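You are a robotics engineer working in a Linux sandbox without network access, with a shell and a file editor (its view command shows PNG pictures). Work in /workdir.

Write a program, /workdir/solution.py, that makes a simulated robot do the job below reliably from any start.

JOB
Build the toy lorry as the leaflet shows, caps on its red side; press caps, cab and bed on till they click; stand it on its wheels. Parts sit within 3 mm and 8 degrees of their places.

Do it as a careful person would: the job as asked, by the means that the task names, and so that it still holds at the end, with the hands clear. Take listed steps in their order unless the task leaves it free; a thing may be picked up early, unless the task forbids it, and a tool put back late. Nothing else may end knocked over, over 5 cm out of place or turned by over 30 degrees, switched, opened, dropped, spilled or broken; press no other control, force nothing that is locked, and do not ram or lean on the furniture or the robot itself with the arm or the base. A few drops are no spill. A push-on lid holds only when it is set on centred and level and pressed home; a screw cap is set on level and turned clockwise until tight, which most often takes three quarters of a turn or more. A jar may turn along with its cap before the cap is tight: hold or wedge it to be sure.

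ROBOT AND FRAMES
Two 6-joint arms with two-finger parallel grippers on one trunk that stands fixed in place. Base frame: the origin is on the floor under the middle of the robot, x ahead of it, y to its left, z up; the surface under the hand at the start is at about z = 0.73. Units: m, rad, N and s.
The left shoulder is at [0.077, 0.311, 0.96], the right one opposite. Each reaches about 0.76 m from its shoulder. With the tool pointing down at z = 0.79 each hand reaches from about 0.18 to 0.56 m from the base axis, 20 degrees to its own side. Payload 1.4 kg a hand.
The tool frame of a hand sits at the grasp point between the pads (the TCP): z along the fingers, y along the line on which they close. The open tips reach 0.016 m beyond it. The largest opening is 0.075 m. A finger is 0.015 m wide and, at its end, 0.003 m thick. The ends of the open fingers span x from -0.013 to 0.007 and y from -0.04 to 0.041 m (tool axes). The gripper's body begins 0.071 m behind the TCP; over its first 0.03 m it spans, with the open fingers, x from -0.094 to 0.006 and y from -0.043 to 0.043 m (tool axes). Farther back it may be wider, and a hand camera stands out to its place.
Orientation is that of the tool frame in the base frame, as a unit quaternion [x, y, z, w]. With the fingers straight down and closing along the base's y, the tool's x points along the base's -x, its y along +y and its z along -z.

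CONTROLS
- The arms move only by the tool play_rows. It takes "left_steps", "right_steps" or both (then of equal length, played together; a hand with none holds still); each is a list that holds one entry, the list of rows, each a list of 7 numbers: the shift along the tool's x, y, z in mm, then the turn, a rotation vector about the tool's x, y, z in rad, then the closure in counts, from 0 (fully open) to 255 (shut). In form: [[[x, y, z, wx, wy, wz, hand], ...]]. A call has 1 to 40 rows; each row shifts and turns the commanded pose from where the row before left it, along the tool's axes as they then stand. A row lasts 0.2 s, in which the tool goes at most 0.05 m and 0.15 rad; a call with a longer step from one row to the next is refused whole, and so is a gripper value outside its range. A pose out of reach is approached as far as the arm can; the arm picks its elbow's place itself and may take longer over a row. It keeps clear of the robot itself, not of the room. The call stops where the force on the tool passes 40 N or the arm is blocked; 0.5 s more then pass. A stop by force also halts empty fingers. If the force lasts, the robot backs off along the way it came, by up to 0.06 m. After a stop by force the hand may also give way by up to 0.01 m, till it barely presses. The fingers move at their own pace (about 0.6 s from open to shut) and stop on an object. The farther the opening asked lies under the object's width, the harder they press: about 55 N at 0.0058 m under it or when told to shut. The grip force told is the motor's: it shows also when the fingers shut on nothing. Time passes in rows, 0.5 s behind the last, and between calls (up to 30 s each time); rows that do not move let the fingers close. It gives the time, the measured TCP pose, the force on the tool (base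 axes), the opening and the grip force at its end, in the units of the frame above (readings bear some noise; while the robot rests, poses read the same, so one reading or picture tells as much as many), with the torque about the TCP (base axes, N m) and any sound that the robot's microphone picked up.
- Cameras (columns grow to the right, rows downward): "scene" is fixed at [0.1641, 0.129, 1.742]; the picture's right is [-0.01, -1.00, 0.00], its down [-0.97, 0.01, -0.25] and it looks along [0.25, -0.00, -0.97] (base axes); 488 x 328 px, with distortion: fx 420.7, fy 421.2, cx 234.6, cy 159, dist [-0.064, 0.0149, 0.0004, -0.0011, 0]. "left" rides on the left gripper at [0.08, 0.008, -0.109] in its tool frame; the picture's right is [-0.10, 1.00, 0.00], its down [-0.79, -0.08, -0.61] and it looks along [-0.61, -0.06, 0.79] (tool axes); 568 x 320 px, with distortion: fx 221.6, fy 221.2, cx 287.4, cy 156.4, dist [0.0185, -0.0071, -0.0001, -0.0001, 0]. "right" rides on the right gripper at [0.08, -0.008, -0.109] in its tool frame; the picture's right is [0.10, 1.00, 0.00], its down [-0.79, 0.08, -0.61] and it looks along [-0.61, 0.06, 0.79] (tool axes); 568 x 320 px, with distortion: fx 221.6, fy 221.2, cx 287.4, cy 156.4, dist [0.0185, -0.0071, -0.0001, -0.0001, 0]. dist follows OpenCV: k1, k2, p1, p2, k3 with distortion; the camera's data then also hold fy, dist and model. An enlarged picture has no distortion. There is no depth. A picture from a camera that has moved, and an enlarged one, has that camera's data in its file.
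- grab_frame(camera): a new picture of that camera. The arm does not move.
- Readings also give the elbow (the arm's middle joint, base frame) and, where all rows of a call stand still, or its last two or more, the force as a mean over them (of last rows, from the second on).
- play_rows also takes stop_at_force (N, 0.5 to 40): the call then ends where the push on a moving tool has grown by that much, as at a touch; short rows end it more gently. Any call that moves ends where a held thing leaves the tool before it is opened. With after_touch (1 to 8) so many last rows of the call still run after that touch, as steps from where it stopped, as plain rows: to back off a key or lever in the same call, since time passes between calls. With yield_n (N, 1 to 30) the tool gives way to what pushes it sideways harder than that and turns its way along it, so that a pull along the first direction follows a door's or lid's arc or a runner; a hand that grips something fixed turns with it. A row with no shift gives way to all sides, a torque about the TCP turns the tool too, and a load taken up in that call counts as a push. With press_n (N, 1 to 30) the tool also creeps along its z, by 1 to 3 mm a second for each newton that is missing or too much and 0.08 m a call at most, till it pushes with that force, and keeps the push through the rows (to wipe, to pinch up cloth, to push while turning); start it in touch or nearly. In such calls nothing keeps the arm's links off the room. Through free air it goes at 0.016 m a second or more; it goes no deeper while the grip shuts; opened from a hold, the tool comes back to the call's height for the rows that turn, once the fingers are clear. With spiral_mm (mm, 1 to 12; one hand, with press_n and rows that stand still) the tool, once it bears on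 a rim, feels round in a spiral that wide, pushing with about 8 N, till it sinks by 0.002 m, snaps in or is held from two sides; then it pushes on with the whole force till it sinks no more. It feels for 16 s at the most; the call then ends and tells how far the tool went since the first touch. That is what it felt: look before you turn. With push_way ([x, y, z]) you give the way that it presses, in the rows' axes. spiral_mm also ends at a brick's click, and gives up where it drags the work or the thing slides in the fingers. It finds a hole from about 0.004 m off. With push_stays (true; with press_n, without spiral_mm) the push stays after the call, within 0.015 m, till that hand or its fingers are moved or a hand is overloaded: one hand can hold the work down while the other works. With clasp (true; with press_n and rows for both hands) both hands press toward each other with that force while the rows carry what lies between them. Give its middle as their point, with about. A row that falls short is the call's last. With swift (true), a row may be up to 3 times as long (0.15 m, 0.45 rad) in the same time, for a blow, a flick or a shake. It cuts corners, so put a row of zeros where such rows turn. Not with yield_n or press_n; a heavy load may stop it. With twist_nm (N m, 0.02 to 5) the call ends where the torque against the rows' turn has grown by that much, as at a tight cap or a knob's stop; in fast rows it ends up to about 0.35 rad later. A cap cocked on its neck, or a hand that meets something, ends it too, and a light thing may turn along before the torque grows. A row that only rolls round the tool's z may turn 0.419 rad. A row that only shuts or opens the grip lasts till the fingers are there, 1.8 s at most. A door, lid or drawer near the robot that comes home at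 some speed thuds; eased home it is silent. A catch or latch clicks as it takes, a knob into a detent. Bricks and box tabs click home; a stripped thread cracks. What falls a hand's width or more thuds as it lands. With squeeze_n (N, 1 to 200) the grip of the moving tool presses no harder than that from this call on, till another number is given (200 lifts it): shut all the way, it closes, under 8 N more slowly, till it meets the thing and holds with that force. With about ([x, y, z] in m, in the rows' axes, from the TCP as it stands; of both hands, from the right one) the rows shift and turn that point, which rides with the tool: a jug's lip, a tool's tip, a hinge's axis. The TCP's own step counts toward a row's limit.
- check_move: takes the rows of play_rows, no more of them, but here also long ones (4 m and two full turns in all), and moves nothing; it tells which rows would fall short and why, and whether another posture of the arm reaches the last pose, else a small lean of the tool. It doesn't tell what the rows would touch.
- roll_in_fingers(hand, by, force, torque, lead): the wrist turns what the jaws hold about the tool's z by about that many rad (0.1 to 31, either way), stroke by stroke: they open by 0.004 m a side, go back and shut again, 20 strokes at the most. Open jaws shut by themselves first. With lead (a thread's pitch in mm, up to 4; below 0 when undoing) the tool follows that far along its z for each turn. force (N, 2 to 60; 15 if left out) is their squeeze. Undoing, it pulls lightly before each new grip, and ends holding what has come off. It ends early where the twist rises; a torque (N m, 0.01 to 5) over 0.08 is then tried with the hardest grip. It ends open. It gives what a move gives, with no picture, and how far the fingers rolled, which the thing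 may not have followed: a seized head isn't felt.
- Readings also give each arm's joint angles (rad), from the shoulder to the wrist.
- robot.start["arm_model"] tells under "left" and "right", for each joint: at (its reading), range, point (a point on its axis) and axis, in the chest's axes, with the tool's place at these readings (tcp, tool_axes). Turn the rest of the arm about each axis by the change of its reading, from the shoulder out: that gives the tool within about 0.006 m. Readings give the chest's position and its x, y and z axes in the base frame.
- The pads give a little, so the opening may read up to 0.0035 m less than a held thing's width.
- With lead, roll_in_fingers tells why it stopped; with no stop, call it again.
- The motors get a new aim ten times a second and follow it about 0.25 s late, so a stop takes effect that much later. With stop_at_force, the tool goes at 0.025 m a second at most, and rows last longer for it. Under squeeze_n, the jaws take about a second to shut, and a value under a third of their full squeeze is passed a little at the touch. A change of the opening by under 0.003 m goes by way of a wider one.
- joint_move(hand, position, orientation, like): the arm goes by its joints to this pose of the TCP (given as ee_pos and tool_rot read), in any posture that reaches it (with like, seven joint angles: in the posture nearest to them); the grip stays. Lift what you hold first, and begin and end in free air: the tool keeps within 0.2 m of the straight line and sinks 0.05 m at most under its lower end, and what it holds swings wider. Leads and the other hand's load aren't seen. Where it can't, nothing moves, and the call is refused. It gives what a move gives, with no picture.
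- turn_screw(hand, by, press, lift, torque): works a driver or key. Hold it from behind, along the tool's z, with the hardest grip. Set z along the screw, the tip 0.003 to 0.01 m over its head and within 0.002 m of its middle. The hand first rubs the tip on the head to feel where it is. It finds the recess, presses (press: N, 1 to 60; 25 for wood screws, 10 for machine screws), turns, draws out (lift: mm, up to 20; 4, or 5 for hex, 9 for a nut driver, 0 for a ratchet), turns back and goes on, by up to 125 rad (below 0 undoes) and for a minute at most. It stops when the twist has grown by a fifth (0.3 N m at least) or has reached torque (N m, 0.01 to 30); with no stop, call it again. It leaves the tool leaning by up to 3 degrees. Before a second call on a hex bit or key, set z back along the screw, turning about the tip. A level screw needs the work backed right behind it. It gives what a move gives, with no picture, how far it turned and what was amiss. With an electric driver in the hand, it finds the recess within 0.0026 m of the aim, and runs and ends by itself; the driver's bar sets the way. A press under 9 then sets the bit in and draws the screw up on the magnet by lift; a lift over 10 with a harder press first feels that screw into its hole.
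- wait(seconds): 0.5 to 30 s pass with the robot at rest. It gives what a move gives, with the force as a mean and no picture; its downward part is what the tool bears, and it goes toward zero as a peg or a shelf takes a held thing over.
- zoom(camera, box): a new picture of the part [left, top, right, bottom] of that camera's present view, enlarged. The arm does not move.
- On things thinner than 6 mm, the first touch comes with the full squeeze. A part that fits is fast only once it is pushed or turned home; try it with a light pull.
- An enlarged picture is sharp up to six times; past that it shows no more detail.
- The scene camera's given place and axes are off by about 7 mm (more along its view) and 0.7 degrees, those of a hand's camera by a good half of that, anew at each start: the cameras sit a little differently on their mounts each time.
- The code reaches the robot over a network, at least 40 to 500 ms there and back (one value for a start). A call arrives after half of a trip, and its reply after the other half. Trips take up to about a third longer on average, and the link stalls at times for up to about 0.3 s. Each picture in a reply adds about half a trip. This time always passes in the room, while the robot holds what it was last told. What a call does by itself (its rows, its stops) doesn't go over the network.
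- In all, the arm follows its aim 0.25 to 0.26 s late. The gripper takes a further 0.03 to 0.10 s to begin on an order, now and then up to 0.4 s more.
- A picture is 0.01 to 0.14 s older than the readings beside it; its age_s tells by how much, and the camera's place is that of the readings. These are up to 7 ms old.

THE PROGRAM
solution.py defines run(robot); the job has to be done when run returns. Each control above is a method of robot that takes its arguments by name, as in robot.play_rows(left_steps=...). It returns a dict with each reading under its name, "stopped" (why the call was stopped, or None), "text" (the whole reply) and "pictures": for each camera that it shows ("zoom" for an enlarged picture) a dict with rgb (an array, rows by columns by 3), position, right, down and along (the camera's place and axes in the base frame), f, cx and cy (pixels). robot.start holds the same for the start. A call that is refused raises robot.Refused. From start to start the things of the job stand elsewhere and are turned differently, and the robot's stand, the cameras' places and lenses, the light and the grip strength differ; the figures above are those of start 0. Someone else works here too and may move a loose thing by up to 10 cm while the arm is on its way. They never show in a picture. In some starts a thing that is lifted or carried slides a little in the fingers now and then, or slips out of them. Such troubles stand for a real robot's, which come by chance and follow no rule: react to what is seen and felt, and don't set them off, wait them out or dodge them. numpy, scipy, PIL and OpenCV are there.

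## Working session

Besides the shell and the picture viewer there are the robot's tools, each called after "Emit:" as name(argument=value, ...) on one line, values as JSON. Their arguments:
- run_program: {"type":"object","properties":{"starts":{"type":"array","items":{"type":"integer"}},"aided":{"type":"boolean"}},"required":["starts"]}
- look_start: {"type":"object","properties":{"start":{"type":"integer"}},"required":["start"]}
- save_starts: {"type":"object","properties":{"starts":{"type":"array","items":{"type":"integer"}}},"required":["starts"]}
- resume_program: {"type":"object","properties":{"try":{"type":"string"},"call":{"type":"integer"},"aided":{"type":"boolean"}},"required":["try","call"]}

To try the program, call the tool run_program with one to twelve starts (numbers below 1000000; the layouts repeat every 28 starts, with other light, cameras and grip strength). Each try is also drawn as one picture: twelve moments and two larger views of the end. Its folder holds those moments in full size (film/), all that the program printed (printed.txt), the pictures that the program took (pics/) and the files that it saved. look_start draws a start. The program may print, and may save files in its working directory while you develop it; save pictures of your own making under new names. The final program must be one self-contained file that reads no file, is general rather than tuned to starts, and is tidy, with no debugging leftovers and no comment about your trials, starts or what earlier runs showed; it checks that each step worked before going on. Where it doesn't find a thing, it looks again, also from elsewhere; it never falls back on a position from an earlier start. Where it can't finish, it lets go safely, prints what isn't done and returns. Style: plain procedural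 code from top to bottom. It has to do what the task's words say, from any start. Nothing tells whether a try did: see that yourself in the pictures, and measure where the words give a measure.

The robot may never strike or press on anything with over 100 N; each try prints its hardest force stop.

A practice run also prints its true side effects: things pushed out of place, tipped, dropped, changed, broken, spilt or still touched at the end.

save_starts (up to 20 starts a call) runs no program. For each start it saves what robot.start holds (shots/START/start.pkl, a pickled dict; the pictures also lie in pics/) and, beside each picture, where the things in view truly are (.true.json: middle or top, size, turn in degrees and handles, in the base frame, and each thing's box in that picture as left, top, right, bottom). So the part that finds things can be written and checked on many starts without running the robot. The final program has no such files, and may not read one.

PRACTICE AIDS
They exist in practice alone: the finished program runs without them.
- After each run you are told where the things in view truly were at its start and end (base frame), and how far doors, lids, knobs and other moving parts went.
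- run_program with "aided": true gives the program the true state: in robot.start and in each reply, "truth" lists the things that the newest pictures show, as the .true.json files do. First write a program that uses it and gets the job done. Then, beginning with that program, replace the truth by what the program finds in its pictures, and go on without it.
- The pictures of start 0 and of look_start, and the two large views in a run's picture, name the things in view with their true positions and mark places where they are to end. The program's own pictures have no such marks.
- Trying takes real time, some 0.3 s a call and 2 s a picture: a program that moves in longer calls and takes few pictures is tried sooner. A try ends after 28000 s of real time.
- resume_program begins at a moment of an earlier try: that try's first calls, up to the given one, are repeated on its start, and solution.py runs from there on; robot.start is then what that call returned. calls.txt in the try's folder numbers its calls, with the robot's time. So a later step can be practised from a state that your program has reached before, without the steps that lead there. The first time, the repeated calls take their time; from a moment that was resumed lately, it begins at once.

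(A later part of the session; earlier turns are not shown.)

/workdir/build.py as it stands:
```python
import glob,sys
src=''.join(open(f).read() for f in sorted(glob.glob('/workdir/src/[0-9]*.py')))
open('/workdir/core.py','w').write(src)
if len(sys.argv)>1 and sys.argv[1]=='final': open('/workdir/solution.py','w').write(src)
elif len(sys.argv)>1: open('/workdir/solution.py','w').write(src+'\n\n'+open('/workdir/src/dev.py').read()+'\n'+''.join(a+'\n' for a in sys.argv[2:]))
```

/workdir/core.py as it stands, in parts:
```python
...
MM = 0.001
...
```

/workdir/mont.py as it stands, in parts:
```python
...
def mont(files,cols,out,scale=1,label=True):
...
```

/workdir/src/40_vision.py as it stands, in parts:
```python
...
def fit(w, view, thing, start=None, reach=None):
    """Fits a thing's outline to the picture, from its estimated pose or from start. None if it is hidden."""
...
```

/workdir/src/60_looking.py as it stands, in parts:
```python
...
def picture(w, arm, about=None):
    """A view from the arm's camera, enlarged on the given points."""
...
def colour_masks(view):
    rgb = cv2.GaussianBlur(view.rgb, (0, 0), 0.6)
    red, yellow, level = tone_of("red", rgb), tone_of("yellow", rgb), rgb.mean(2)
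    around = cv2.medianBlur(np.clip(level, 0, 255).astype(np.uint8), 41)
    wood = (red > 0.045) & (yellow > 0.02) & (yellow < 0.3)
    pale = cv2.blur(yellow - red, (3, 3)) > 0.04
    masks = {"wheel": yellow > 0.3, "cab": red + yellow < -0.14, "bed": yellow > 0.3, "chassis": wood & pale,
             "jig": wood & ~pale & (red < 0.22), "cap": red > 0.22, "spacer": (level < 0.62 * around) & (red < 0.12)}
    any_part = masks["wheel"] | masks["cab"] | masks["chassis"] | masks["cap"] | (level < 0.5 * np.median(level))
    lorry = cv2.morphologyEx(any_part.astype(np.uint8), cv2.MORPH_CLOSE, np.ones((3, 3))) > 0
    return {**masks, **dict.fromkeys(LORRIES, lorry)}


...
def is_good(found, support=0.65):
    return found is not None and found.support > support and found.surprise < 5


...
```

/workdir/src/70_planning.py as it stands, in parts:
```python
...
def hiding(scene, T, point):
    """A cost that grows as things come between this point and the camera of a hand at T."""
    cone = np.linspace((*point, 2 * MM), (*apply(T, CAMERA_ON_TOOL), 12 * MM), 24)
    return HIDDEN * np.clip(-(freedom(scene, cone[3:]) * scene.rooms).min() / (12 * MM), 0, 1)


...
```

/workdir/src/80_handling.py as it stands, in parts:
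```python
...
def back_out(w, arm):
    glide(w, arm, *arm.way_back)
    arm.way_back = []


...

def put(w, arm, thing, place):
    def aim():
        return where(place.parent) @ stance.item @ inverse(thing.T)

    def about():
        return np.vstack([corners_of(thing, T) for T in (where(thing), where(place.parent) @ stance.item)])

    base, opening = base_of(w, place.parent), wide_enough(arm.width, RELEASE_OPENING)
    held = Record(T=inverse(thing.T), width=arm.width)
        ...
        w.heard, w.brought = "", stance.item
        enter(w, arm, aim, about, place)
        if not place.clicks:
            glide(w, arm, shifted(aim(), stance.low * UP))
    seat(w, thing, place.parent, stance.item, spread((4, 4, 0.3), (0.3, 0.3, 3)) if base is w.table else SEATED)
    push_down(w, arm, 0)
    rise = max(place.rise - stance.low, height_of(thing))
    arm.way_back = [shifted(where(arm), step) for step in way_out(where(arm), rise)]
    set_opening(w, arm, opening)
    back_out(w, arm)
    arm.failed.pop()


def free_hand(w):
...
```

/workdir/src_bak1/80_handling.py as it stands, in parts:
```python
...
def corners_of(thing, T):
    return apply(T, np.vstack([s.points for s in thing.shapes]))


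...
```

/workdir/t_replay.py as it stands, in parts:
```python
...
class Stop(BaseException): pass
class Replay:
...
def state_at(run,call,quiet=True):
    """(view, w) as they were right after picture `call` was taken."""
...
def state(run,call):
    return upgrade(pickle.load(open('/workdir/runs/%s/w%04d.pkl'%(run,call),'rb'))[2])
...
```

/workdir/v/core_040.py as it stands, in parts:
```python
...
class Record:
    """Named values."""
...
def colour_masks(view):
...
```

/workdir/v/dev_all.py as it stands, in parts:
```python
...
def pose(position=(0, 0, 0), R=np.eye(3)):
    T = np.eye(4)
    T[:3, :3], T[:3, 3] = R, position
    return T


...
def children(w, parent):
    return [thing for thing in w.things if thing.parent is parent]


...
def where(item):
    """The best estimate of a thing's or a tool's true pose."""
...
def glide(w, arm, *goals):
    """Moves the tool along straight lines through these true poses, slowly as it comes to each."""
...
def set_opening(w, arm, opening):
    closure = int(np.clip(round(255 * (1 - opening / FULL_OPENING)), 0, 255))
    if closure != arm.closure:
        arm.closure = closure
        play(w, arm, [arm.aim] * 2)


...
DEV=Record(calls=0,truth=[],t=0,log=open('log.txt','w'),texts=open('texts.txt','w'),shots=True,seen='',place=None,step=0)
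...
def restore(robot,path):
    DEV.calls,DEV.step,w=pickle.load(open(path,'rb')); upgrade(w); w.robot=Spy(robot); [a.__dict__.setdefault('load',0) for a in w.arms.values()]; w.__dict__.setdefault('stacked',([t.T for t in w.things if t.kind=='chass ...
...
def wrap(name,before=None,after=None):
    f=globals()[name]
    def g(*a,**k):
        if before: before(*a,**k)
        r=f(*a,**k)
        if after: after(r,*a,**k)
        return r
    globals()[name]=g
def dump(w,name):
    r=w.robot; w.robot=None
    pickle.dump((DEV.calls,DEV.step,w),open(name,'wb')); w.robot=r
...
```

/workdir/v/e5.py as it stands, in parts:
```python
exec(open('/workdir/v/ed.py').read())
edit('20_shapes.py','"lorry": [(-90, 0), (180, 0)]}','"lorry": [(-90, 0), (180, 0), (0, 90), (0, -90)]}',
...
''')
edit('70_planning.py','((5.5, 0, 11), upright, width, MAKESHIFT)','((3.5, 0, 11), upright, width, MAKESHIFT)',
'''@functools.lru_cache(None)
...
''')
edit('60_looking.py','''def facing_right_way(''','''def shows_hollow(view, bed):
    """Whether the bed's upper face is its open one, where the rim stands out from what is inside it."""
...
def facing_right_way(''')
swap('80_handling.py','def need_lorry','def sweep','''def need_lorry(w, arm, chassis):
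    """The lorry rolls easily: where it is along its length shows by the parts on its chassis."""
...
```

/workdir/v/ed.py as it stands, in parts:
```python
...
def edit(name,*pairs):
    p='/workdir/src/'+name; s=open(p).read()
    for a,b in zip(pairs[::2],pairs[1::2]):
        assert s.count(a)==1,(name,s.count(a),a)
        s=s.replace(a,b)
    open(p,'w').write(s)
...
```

View /workdir/v/b.png

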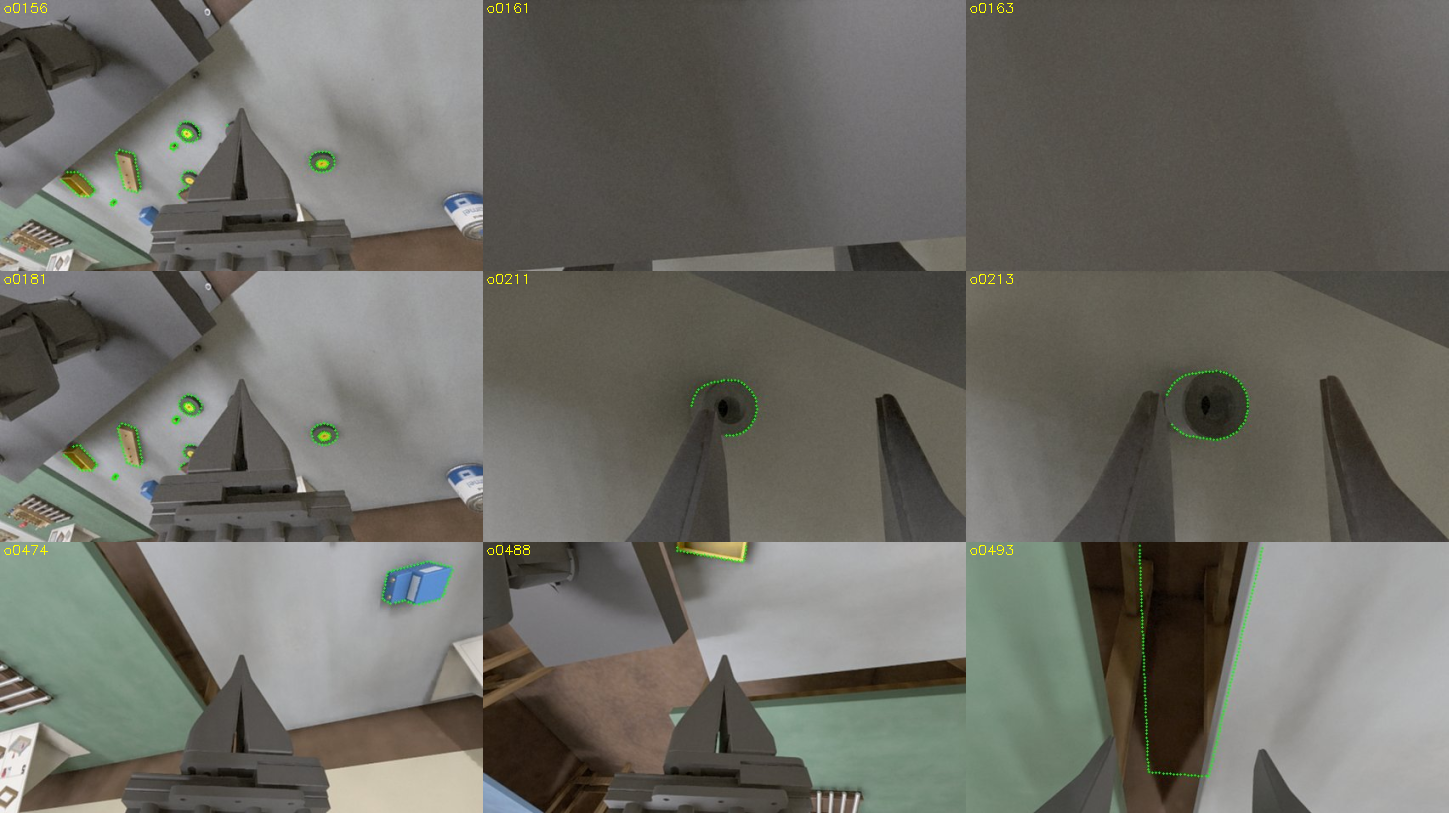

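```bash
cd /workdir && export OMP_NUM_THREADS=1 && cp -r src src_bak9 && cat > v/e6.py <<'E'
exec(open('/workdir/v/ed.py').read())
edit('80_handling.py',
'''def put(w, arm, thing, place):''',
'''def draw_from_under(w, arm, chassis):
    """The chassis, once let go, rides along on the lower finger. Draws that back until it is seen to have dropped."""
    for further in (0, 7 * MM, 7 * MM):
        arm.way_back = [T @ pose((0, 0, -further)) for T in arm.way_back]
        glide(w, arm, arm.way_back[0])
        if is_good(fit(w, picture(w, arm, corners_of(chassis, where(chassis))), chassis)):
            break


def put(w, arm, thing, place):''',
'''    set_opening(w, arm, opening)
    back_out(w, arm)
    arm.failed.pop()''',
'''    set_opening(w, arm, opening)
    if place.parent is w.jig:
        draw_from_under(w, arm, thing)
    back_out(w, arm)
    arm.failed.pop()''')
edit('70_planning.py','/ (12 * MM), 0, 1)','/ (12 * MM), 0, 3)')
edit('60_looking.py',
'''    masks = {"wheel": yellow > 0.3, "cab": red + yellow < -0.14, "bed": yellow > 0.3, "chassis": wood & pale,
             "jig": wood & ~pale & (red < 0.22), "cap": red > 0.22, "spacer": (level < 0.62 * around) & (red < 0.12)}
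    any_part = masks["wheel"] | masks["cab"] | masks["chassis"] | masks["cap"] | (level < 0.5 * np.median(level))
''','''    dark = level < 0.5 * np.median(level)
    masks = {"wheel": yellow > 0.3, "cab": red + yellow < -0.14, "bed": yellow > 0.3, "chassis": wood & pale & ~dark,
             "jig": wood & ~pale & (red < 0.22), "cap": red > 0.22, "spacer": (level < 0.62 * around) & (red < 0.12)}
    any_part = masks["wheel"] | masks["cab"] | masks["chassis"] | masks["cap"] | dark
''')
E
cat v/ed.py; python3 v/e6.py && python3 build.py dev && cat src/40_vision.py && cat v/sv.py
```

```text
import sys
def edit(name,*pairs):
    p='/workdir/src/'+name; s=open(p).read()
    for a,b in zip(pairs[::2],pairs[1::2]):
        assert s.count(a)==1,(name,s.count(a),a)
        s=s.replace(a,b)
    open(p,'w').write(s)
def swap(name,start,end,new):
    """Replaces from the line that begins with start up to (not including) the one that begins with end."""
    p='/workdir/src/'+name; s=open(p).read()
    assert s.count('\n'+start)==1,(start,s.count('\n'+start))
    i=s.index('\n'+start)+1; j=s.index('\n'+end,i)+1 if end else len(s)
    open(p,'w').write(s[:i]+new+s[j:])


# ---------------------------------------------------------------- measuring in pictures

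CUES = {"dark": ("dark", "grey"), "steel": ("dark", "light")}


def tone_of(tone, rgb):
    """A number that is higher on a shape of that tone than around it."""
    r, g, b = rgb[..., 0], rgb[..., 1], rgb[..., 2]
    if tone in ("dark", "light"):
        return (-0.5 if tone == "dark" else 0.5) * np.log((r + g + b) / 3 + 12)
    if tone == "grey":
        return -abs(tone_of("wood", rgb))
    more, less = {"yellow": (g, b), "wood": (r, b), "red": (r, g), "blue": (b, r)}[tone]
    return (more - less) / (more + less + 20)


def pixels(view, points):
    return points[..., :2] / points[..., 2:] * view.f + view.centre


def rays(view, uv):
    uv = np.asarray(uv, float)
    return np.concatenate([(uv - view.centre) / view.f, np.ones(uv.shape[:-1] + (1,))], -1)


def on_level(view, uv, z):
    """Where the sight lines through these pixels meet the level z, in the base frame."""
    C = camera_pose(view.arm)
    along = rays(view, uv) @ C[:3, :3].T
    return C[:3, 3] + along * (z - C[2, 3]) / np.minimum(along[..., 2:], -1e-3)


def in_view(view, uv, margin):
    return np.all((uv > margin) & (uv < np.array(view.rgb.shape[1::-1]) - 1 - margin), axis=-1)


def colours(view, uv):
    grid = uv.reshape(len(uv), -1, 2).astype(np.float32)
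    return cv2.remap(view.rgb, grid, None, cv2.INTER_LINEAR, borderMode=cv2.BORDER_REPLICATE).reshape(*uv.shape[:-1], 3)


def solids_in_view(w, view, but):
    """The planes, in the camera's frame, of all that may hide the thing `but`."""
    to_camera = inverse(camera_pose(view.arm))
    bodies = [(where(t), t.shapes, 0.3 * MM) for t in w.things if t is not but]
    if but.kind != "fingertips":
        bodies.append((where(view.arm), gripper_shapes(view.opening), 0.6 * MM))
    return [s.planes @ inverse(to_camera @ T) - [0, 0, 0, margin]
            for T, shapes, margin in bodies for s in shapes if s.planes is not None]


def crossed(points, planes, reach=0.993):
    """Which sight lines pass through the convex solid before reach times the way to the points."""
    slope = points @ planes[:, :3].T
    meet = -planes[:, 3] / np.where(abs(slope) < 1e-12, 1e-12, slope)
    enter = np.where(slope < 0, meet, 0).max(1, initial=0)
    return enter < np.where(slope >= 0, meet, reach).min(1, initial=reach)


def shape_outline(view, s, M):
    """Points on the outline of one shape at the pose M in the camera's frame, and outward normals in the picture."""
    corners = apply(M, s.points)
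    if corners[:, 2].min() < 0.01:
        return None
    if s.facing is not None and M[:3, :3] @ s.facing @ corners.mean(0) > -0.15 * norm(corners.mean(0)):
        return None
    uv = pixels(view, corners)
    order = cv2.convexHull(uv.astype(np.float32), returnPoints=False).ravel()
    ahead = np.roll(order, -1)
    side = uv[ahead] - uv[order]
    ends = np.cumsum(norm(side))
    if s.facing is not None and ends[-1] < 30:
        return None
    count = int(np.clip(ends[-1] / 4, 12, 240))
    along = (np.arange(count) + 0.5) * ends[-1] / count
    k = np.searchsorted(ends, along)
    share = (1 - (ends[k] - along) / norm(side[k]))[:, None]
    near, far = corners[order[k]], corners[ahead[k]]
    share = share * near[:, 2:] / (share * near[:, 2:] + (1 - share) * far[:, 2:])
    points = near + share * (far - near)
    normals = side[k][:, ::-1] * [1, -1] / norm(side[k])[:, None]
    outward = np.c_[normals, -np.sum(normals * points[:, :2], 1) / points[:, 2]]
    return points + s.rounding * outward / norm(outward)[:, None], normals


def outline(view, thing, M, solids):
    """The visible outline: points, normals and which shape each belongs to; and the share that is visible."""
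    found, total = [], 0
    own = [(s, s.planes @ inverse(M)) for s in thing.shapes if s.planes is not None]
    for number, s in enumerate(thing.shapes):
        drawn = s.tone and shape_outline(view, s, M)
        if not drawn:
            continue
        points, normals = drawn
        beside = [rays(view, pixels(view, points) + k * normals) * points[:, 2:] for k in (-2, 2)]
        keep = np.ones(len(points), bool)
        for other, planes in own:
            if other is not s and s.facing is None:
                keep &= ~crossed(beside[1], planes, 9)
        total += keep.sum()
        keep &= in_view(view, pixels(view, points), 4)
        for planes in solids:
            keep &= ~crossed(beside[1], planes) & ~crossed(beside[0], planes, 0.97)
        found.append((points[keep], normals[keep], np.full(keep.sum(), number)))
    if not found:
        return np.zeros((0, 3)), np.zeros((0, 2)), np.zeros(0, int), 0.0
    points, normals, numbers = (np.concatenate(part) for part in zip(*found))
    return points, normals, numbers, len(points) / max(total, 1)


def edge_profiles(view, thing, points, normals, numbers, reach):
    """Across each outline point, from -reach to reach pixels: how like its edge it looks, and the colour slope."""
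    across = np.arange(-reach - 2, reach + 3)[:, None, None] * normals[:, None, None]
    along = np.array([-1.5, 0, 1.5])[:, None] * (normals[:, ::-1] * [1, -1])[:, None, None]
    rgb = colours(view, pixels(view, points)[:, None, None] + across + along).mean(2)
    score = np.zeros((len(points), 2 * reach + 1))
    for number in np.unique(numbers):
        tone, own = thing.shapes[number].tone, numbers == number
        level = np.array([tone_of(cue, rgb[own]) for cue in CUES.get(tone, [tone])])
        score[own] = (level[..., :-4] + 2 * level[..., 1:-3] - 2 * level[..., 3:-1] - level[..., 4:]).max(0) / 3
    slope = norm(rgb[:, 3:-1] - rgb[:, 1:-3])
    return np.maximum(score, 0) / (abs(score) + 0.08), slope


def best_shift(score, normals, reach):
    """The shift in the picture that lays the most outline points on edges."""
    steps = np.arange(-reach, reach + 1)
    shifts = np.stack(np.meshgrid(steps, steps), -1).reshape(-1, 2)
    shifts = shifts[norm(shifts) <= reach]
    places = np.rint(shifts @ normals.T).astype(int) + reach
    total = score[np.arange(len(normals)), places].mean(1) * (1 - 0.15 * (norm(shifts) / reach)**2)
    return shifts[total.argmax()]


def nearest_edges(score, slope, expected, width):
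    """For each outline point the offset of its edge, to a fraction of a pixel, and the edge's strength."""
    reach = score.shape[1] // 2
    offsets, rows = np.arange(-reach, reach + 1), np.arange(len(score))
    peak = (score * np.exp(-0.5 * ((offsets - expected[:, None]) / width)**2)).argmax(1)
    strength = score[rows, peak]
    peak = np.where(abs(offsets - offsets[peak, None]) <= 1, slope * (score + 0.1), -1)[:, 1:-1].argmax(1) + 1
    before, top, after = (slope[rows, peak + k] for k in (-1, 0, 1))
    fraction = 0.5 * (before - after) / np.minimum(before + after - 2 * top, -1e-6)
    return offsets[peak] + np.clip(fraction, -1, 1), strength


def edge_equations(view, thing, M, points, normals, numbers):
    """How each edge offset changes with a step of M, and with a bias in the size of its shape."""
    along = np.c_[normals, -np.sum(normals * points[:, :2], 1) / points[:, 2]] * view.f / points[:, 2:]
    return np.hstack([along, np.cross(points - M[:3, 3], along), np.eye(len(thing.shapes))[numbers]])


def fit(w, view, thing, start=None, reach=None):
    """Fits a thing's outline to the picture, from its estimated pose or from start. None if it is hidden."""
    C = camera_pose(view.arm)
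    expected = inverse(C) @ where(thing)
    M = expected if start is None else inverse(C) @ start
    J = np.linalg.solve(to_twist(where(thing)[:3, 3], C[:3, :3]), twists(w, thing) - camera_twists(w, view.arm))
    noise = spread(0.1 + 0.25 * norm(M[:3, 3]) / MM / view.f, 0.12)**2
    doubt = J @ w.P @ J.T + np.diag(noise)
    if reach is None:
        reach = 3 + 3 * view.f * np.sqrt(np.trace(doubt[:3, :3])) / norm(M[:3, 3])
    solids = solids_in_view(w, view, thing)
    prior = np.eye(6 + len(thing.shapes)) / (0.5**2 + (0.1 * MM * view.f / norm(M[:3, 3]))**2)
    prior[:6, :6] = np.linalg.inv(doubt)
    for width in (None, 4, 2.5, 1.5, 1.5):
        points, normals, numbers, share = outline(view, thing, M, solids)
        if len(points) < 8:
            return None
        span = int(2 * width + 1 if width else np.clip(reach, 4, 45))
        score, slope = edge_profiles(view, thing, points, normals, numbers, span)
        guess = np.zeros(len(points)) if width else normals @ best_shift(score, normals, span)
        width = width or np.clip(span / 4, 2, 6)
        offsets, strength = nearest_edges(score, slope, guess, width)
        A = edge_equations(view, thing, M, points, normals, numbers)
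        gone = np.r_[difference(M, expected), np.zeros(len(thing.shapes))]
        for _ in range(4):
            trust = strength**2 / (1 + ((offsets - guess) / (0.5 * width))**2)**2 / 0.45**2
            step = np.linalg.solve(A.T * trust @ A + prior, A.T @ (trust * offsets) - prior @ gone)
            guess = A @ step
        linear_about, M = M, nudged(M, step[:6])
    H, pull = A.T * trust @ A, A.T @ (trust * offsets)
    blend = H[:6, 6:] @ np.linalg.inv(H[6:, 6:] + prior[6:, 6:])
    weight = H[:6, :6] - blend @ H[6:, :6]
    pull = pull[:6] - blend @ pull[6:] + weight @ difference(linear_about, expected)
    soften = np.linalg.inv(np.eye(6) + weight * noise)
    agree = (abs(offsets - guess) < 1.2) & (strength > 0.3)
    moved = difference(M, expected)
    return Record(J=J, weight=soften @ weight, pull=soften @ pull, pose=C @ M, share=share, count=len(agree),
                  agreeing=agree.sum(), support=agree.mean(), merit=2 * agree.sum() - len(agree),
                  surprise=np.sqrt(moved @ prior[:6, :6] @ moved),
                  contrast=np.percentile(strength[numbers == numbers[0]], 25))


def accept(w, thing, found):
    learn(w, found.J, found.weight, found.pull)
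    thing.seen, thing.missed, thing.support = thing.seen + 1, 0, found.support
exec(open('/workdir/t_replay.py').read())
for run in sys.argv[1:]:
    d='/workdir/runs/'+run
    old=[l for l in open(d+'/log.txt') if 'SURVEY' in l][0]; n=int(old.split()[0])
    DEV.log=open('/dev/null','w'); DEV.shots=False
    w=restore(Replay(d,n+3),d+'/w0003.pkl'); t0=time.time()
    try: survey(w)
    except Stop: pass
    print(old.strip()[18:]); print(table_list(w),'%.0fs'%(time.time()-t0))
```

```bash
cd /workdir && export OMP_NUM_THREADS=1 && cat > v/ph.py <<'E'
import os,sys
os.environ['CORE']='/workdir/v/core_040.py'; os.environ['DEVF']='/workdir/v/dev_040.py'
exec(open('/workdir/t_replay.py').read())
import importlib; new=importlib.import_module('core')
R=Replay('/workdir/runs/040_start113',0); w=state('040_start113',364); ims=[]
for n in (474,488,510,537,559,453,455,369,393):
    f=R.pics[n]; rgb=cv2.imread(f+'.png')[:,:,::-1]*w.arms['right'].gains
    v=Record(rgb=rgb.astype(np.float32)); a=colour_masks(v)['chassis']; b=new.colour_masks(v)['chassis']
    im=cv2.imread(f+'.png'); im[a&~b]=(255,0,0); im[b]=(0,0,255); cv2.imwrite('/workdir/v/ph%d.png'%n,im); ims.append('/workdir/v/ph%d.png'%n)
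mont(ims,3,'/workdir/v/c.png',0.8)
E
python3 v/ph.py; (timeout 500 python3 v/sv.py 040_start113 040_start117 040_start118 040_start120 040_start125 040_start130 > v/p1.txt 2>&1 & timeout 500 python3 v/sv.py 040_start132 040_start133 040_start135 040_start136 040_start114 040_start121 > v/p2.txt 2>&1; wait); cat v/p1.txt v/p2.txt | grep -o "cha[0-9]*([^)]*)\|[0-9]*s$" | tr '\n' ' '
```

```text
cha16(283,-64) cha16(283,-64) 10s cha20(371,5) cha2(165,-642) cha20(371,5) 9s cha20(392,74) cha20(392,74) 10s cha18(500,-71) cha18(500,-71) 9s cha18(491,144) cha18(491,144) 9s cha20(395,-18) cha20(395,-18) 9s cha13(405,-315) cha13(405,-315) 10s cha13(467,-351) cha13(467,-351) 10s cha16(489,-264) cha17(489,-264) 11s cha20(345,-43) cha20(345,-43) 10s cha20(424,-38) cha20(424,-38) 9s cha20(368,8) cha20(368,8) 9s 
```

View /workdir/v/c.png

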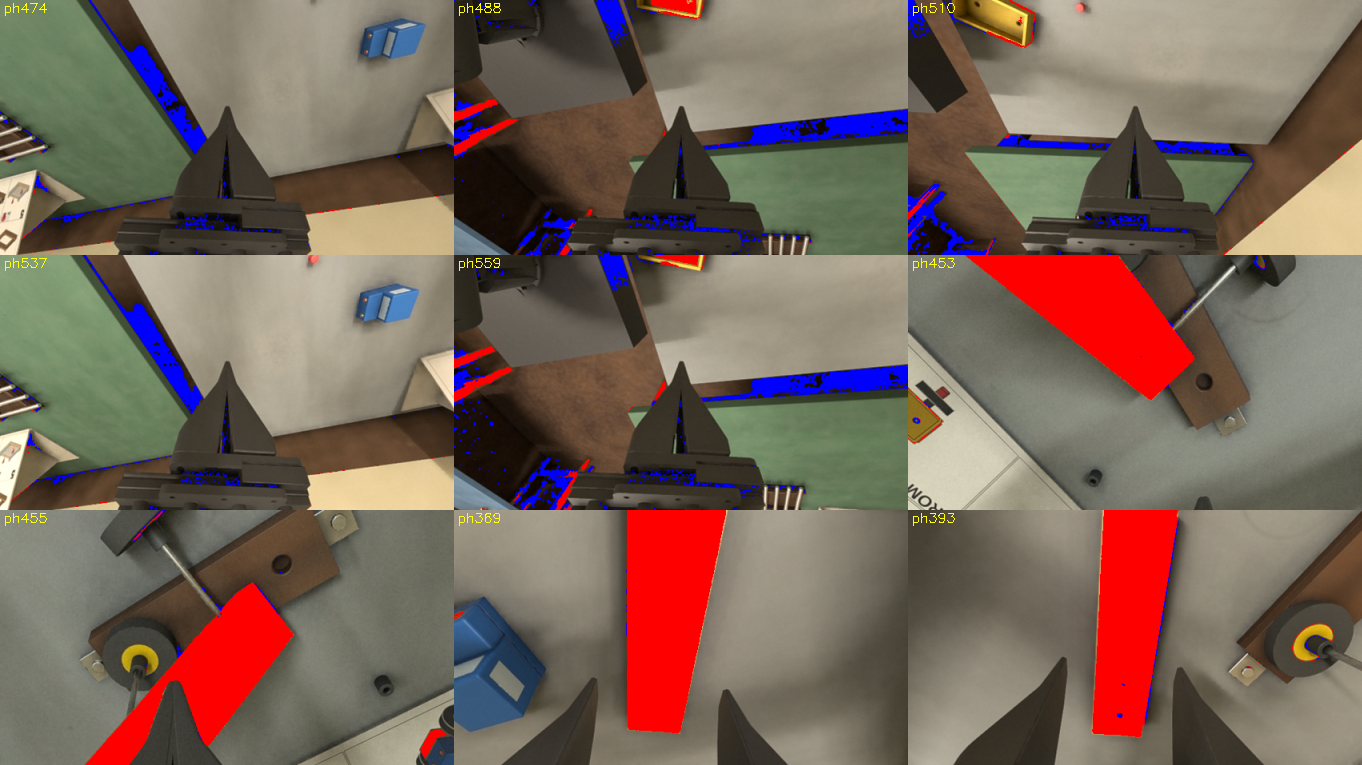

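```bash
cd /workdir && export OMP_NUM_THREADS=1 && cat > v/at.py <<'E'
"""python3 v/at.py RUN CALL: dumps the world as it is when call CALL+1 is about to be made -> v/st/RUN_CALL.pkl"""
import os,sys
RUN,CALL=sys.argv[1],int(sys.argv[2]); n=RUN[:3]
os.environ['CORE']='/workdir/v/core_%s.py'%n; os.environ['DEVF']='/workdir/v/dev_%s.py'%n
exec(open('/workdir/t_replay.py').read())
DEV.shots=False
def _pl(r,w,arm,aims):
    if DEV.calls==CALL: dump(w,'/workdir/v/st/%s_%d.pkl'%(RUN,CALL)); print('dumped'); raise Stop()
wrap('play',after=_pl)
try: state_at(RUN,CALL+1)
except AttributeError: pass
E
mkdir -p v/st; python3 v/at.py 040_start113 447 && python3 build.py dev && cat >> solution.py <<'E'
def run(robot):
    w=restore(robot,'/workdir/v/st/040_start113_447.pkl'); arm=w.arms['right']; ch=children(w,w.jig)[-1]
    def _f(r,w,view,thing,*a): print(thing.kind,thing.last,r and r.count,where(arm)[:3,3]*1000,[(t['centre'],t.get('tilt')) for t in DEV.truth if t['name']=='lorry chassis'])
    wrap('fit',after=_f)
    fit(w,picture(w,arm,corners_of(ch,where(ch))),ch)
    draw_from_under(w,arm,ch); back_out(w,arm)
    fit(w,picture(w,arm,corners_of(ch,where(ch))),ch)
E
```

```text
Setback: the chassis lies badly in the fingers.
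dumped
```

Emit:
resume_program(try="040_start113", call=447, aided=true)

```text
start 113: the program ran to its end; ended at 891 s after 7 calls; force stops 0; side effects: none; picture: runs/042_start113/film.png
truly, at the start (base frame, m): lorry chassis middle [0.284, -0.062, 0.742], turned -48.0 degrees; steel axle middle [0.45, 0.165, 0.799], turned -90.0 degrees; toy wheel middle [0.323, 0.34, 0.737], turned 83.0 degrees; short spacer middle [0.338, 0.277, 0.737], turned 94.0 degrees; toy wheel middle [0.267, 0.232, 0.737], turned 114.0 degrees; short spacer middle [0.417, 0.281, 0.737], turned 154.0 degrees; steel axle middle [0.45, 0.055, 0.799], turned -90.0 degrees; toy wheel middle [0.394, 0.112, 0.737], turned 17.0 degrees; short spacer middle [0.175, 0.348, 0.737], turned -147.0 degrees; toy wheel middle [0.487, 0.466, 0.737], turned 55.0 degrees; short spacer middle [0.583, 0.19, 0.737], turned 36.0 degrees; red cap middle [0.28, 0.162, 0.737], turned 40.0 degrees; red cap middle [0.361, -0.299, 0.737], turned -85.0 degrees; lorry cab middle [0.465, -0.188, 0.755], turned -94.0 degrees; load bed middle [0.227, -0.318, 0.744], turned -22.0 degrees
truly, at the end (base frame, m): lorry chassis middle [0.446, 0.11, 0.798], turned 90.0 degrees; steel axle middle [0.45, 0.165, 0.799], turned -90.0 degrees; toy wheel middle [0.323, 0.34, 0.737], turned 83.0 degrees; toy wheel middle [0.45, 0.165, 0.755], turned 175.0 degrees; short spacer middle [0.45, 0.165, 0.769], turned 139.0 degrees; steel axle middle [0.45, 0.055, 0.799], turned -90.0 degrees; toy wheel middle [0.45, 0.055, 0.755], turned -13.0 degrees; short spacer middle [0.45, 0.055, 0.769], turned 54.0 degrees; toy wheel middle [0.487, 0.466, 0.737], turned 55.0 degrees; short spacer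 middle [0.583, 0.19, 0.737], turned 36.0 degrees; red cap middle [0.28, 0.162, 0.737], turned 40.0 degrees; leaflet middle [0.718, 0.143, 0.863], turned -88.0 degrees
axle (0.07, 1.75, 0.3) 81 [438.7 111.2 839.5] [([0.445, 0.108, 0.833], 90)]
axle (0.46, 3.6, 0.3) 82 [413.5 113.2 839.2] [([0.441, 0.11, 0.813], 93)]
axle (0.88, 1.81, 0.34) 92 [401.6 114.9 839.7] [([0.447, 0.11, 0.798], 90)]
axle (0.79, 0.7, 0.14) 39 [401.5 116.3 923.5] [([0.446, 0.11, 0.798], 90)]
```

```bash
cd /workdir && sed -i "s/ch=children(w,w.jig)\[-1\]/ch=[t for t in w.things if t.kind=='chassis'][0]/" solution.py
```

```text
(no output)
```

Emit:
resume_program(try="040_start113", call=447, aided=true)

```text
start 113: the program ran to its end; ended at 889 s after 5 calls; force stops 0; side effects: none; picture: runs/043_start113/film.png
truly, at the start (base frame, m): lorry chassis middle [0.284, -0.062, 0.742], turned -48.0 degrees; steel axle middle [0.45, 0.165, 0.799], turned -90.0 degrees; toy wheel middle [0.323, 0.34, 0.737], turned 83.0 degrees; short spacer middle [0.338, 0.277, 0.737], turned 94.0 degrees; toy wheel middle [0.267, 0.232, 0.737], turned 114.0 degrees; short spacer middle [0.417, 0.281, 0.737], turned 154.0 degrees; steel axle middle [0.45, 0.055, 0.799], turned -90.0 degrees; toy wheel middle [0.394, 0.112, 0.737], turned 17.0 degrees; short spacer middle [0.175, 0.348, 0.737], turned -147.0 degrees; toy wheel middle [0.487, 0.466, 0.737], turned 55.0 degrees; short spacer middle [0.583, 0.19, 0.737], turned 36.0 degrees; red cap middle [0.28, 0.162, 0.737], turned 40.0 degrees; red cap middle [0.361, -0.299, 0.737], turned -85.0 degrees; lorry cab middle [0.465, -0.188, 0.755], turned -94.0 degrees; load bed middle [0.227, -0.318, 0.744], turned -22.0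 degrees
truly, at the end (base frame, m): lorry chassis middle [0.447, 0.11, 0.798], turned 90.0 degrees; steel axle middle [0.45, 0.165, 0.799], turned -90.0 degrees; toy wheel middle [0.323, 0.34, 0.737], turned 83.0 degrees; toy wheel middle [0.45, 0.165, 0.755], turned 175.0 degrees; short spacer middle [0.45, 0.165, 0.769], turned 138.0 degrees; steel axle middle [0.45, 0.055, 0.799], turned -90.0 degrees; toy wheel middle [0.45, 0.055, 0.755], turned -13.0 degrees; short spacer middle [0.45, 0.055, 0.769], turned 53.0 degrees; toy wheel middle [0.487, 0.466, 0.737], turned 55.0 degrees; short spacer middle [0.583, 0.19, 0.737], turned 36.0 degrees; red cap middle [0.28, 0.162, 0.737], turned 40.0 degrees; leaflet middle [0.718, 0.143, 0.863], turned -88.0 degrees
chassis (0.12, 5.14, 0.62) 173 [438.7 111.2 839.5] [([0.445, 0.108, 0.833], 90)]
chassis (0.91, 2.05, 0.69) 133 [413.  114.  841.8] [([0.446, 0.11, 0.798], 91)]
chassis (0.89, 3.04, 0.92) 253 [404.5 115.3 922.8] [([0.447, 0.11, 0.798], 90)]
```

```bash
cd /workdir && python3 build.py dev && cp core.py v/core_044.py && cp src/dev.py v/dev_044.py; awk 'length>120' src/[0-9]*.py
```

```text
(no output)
```

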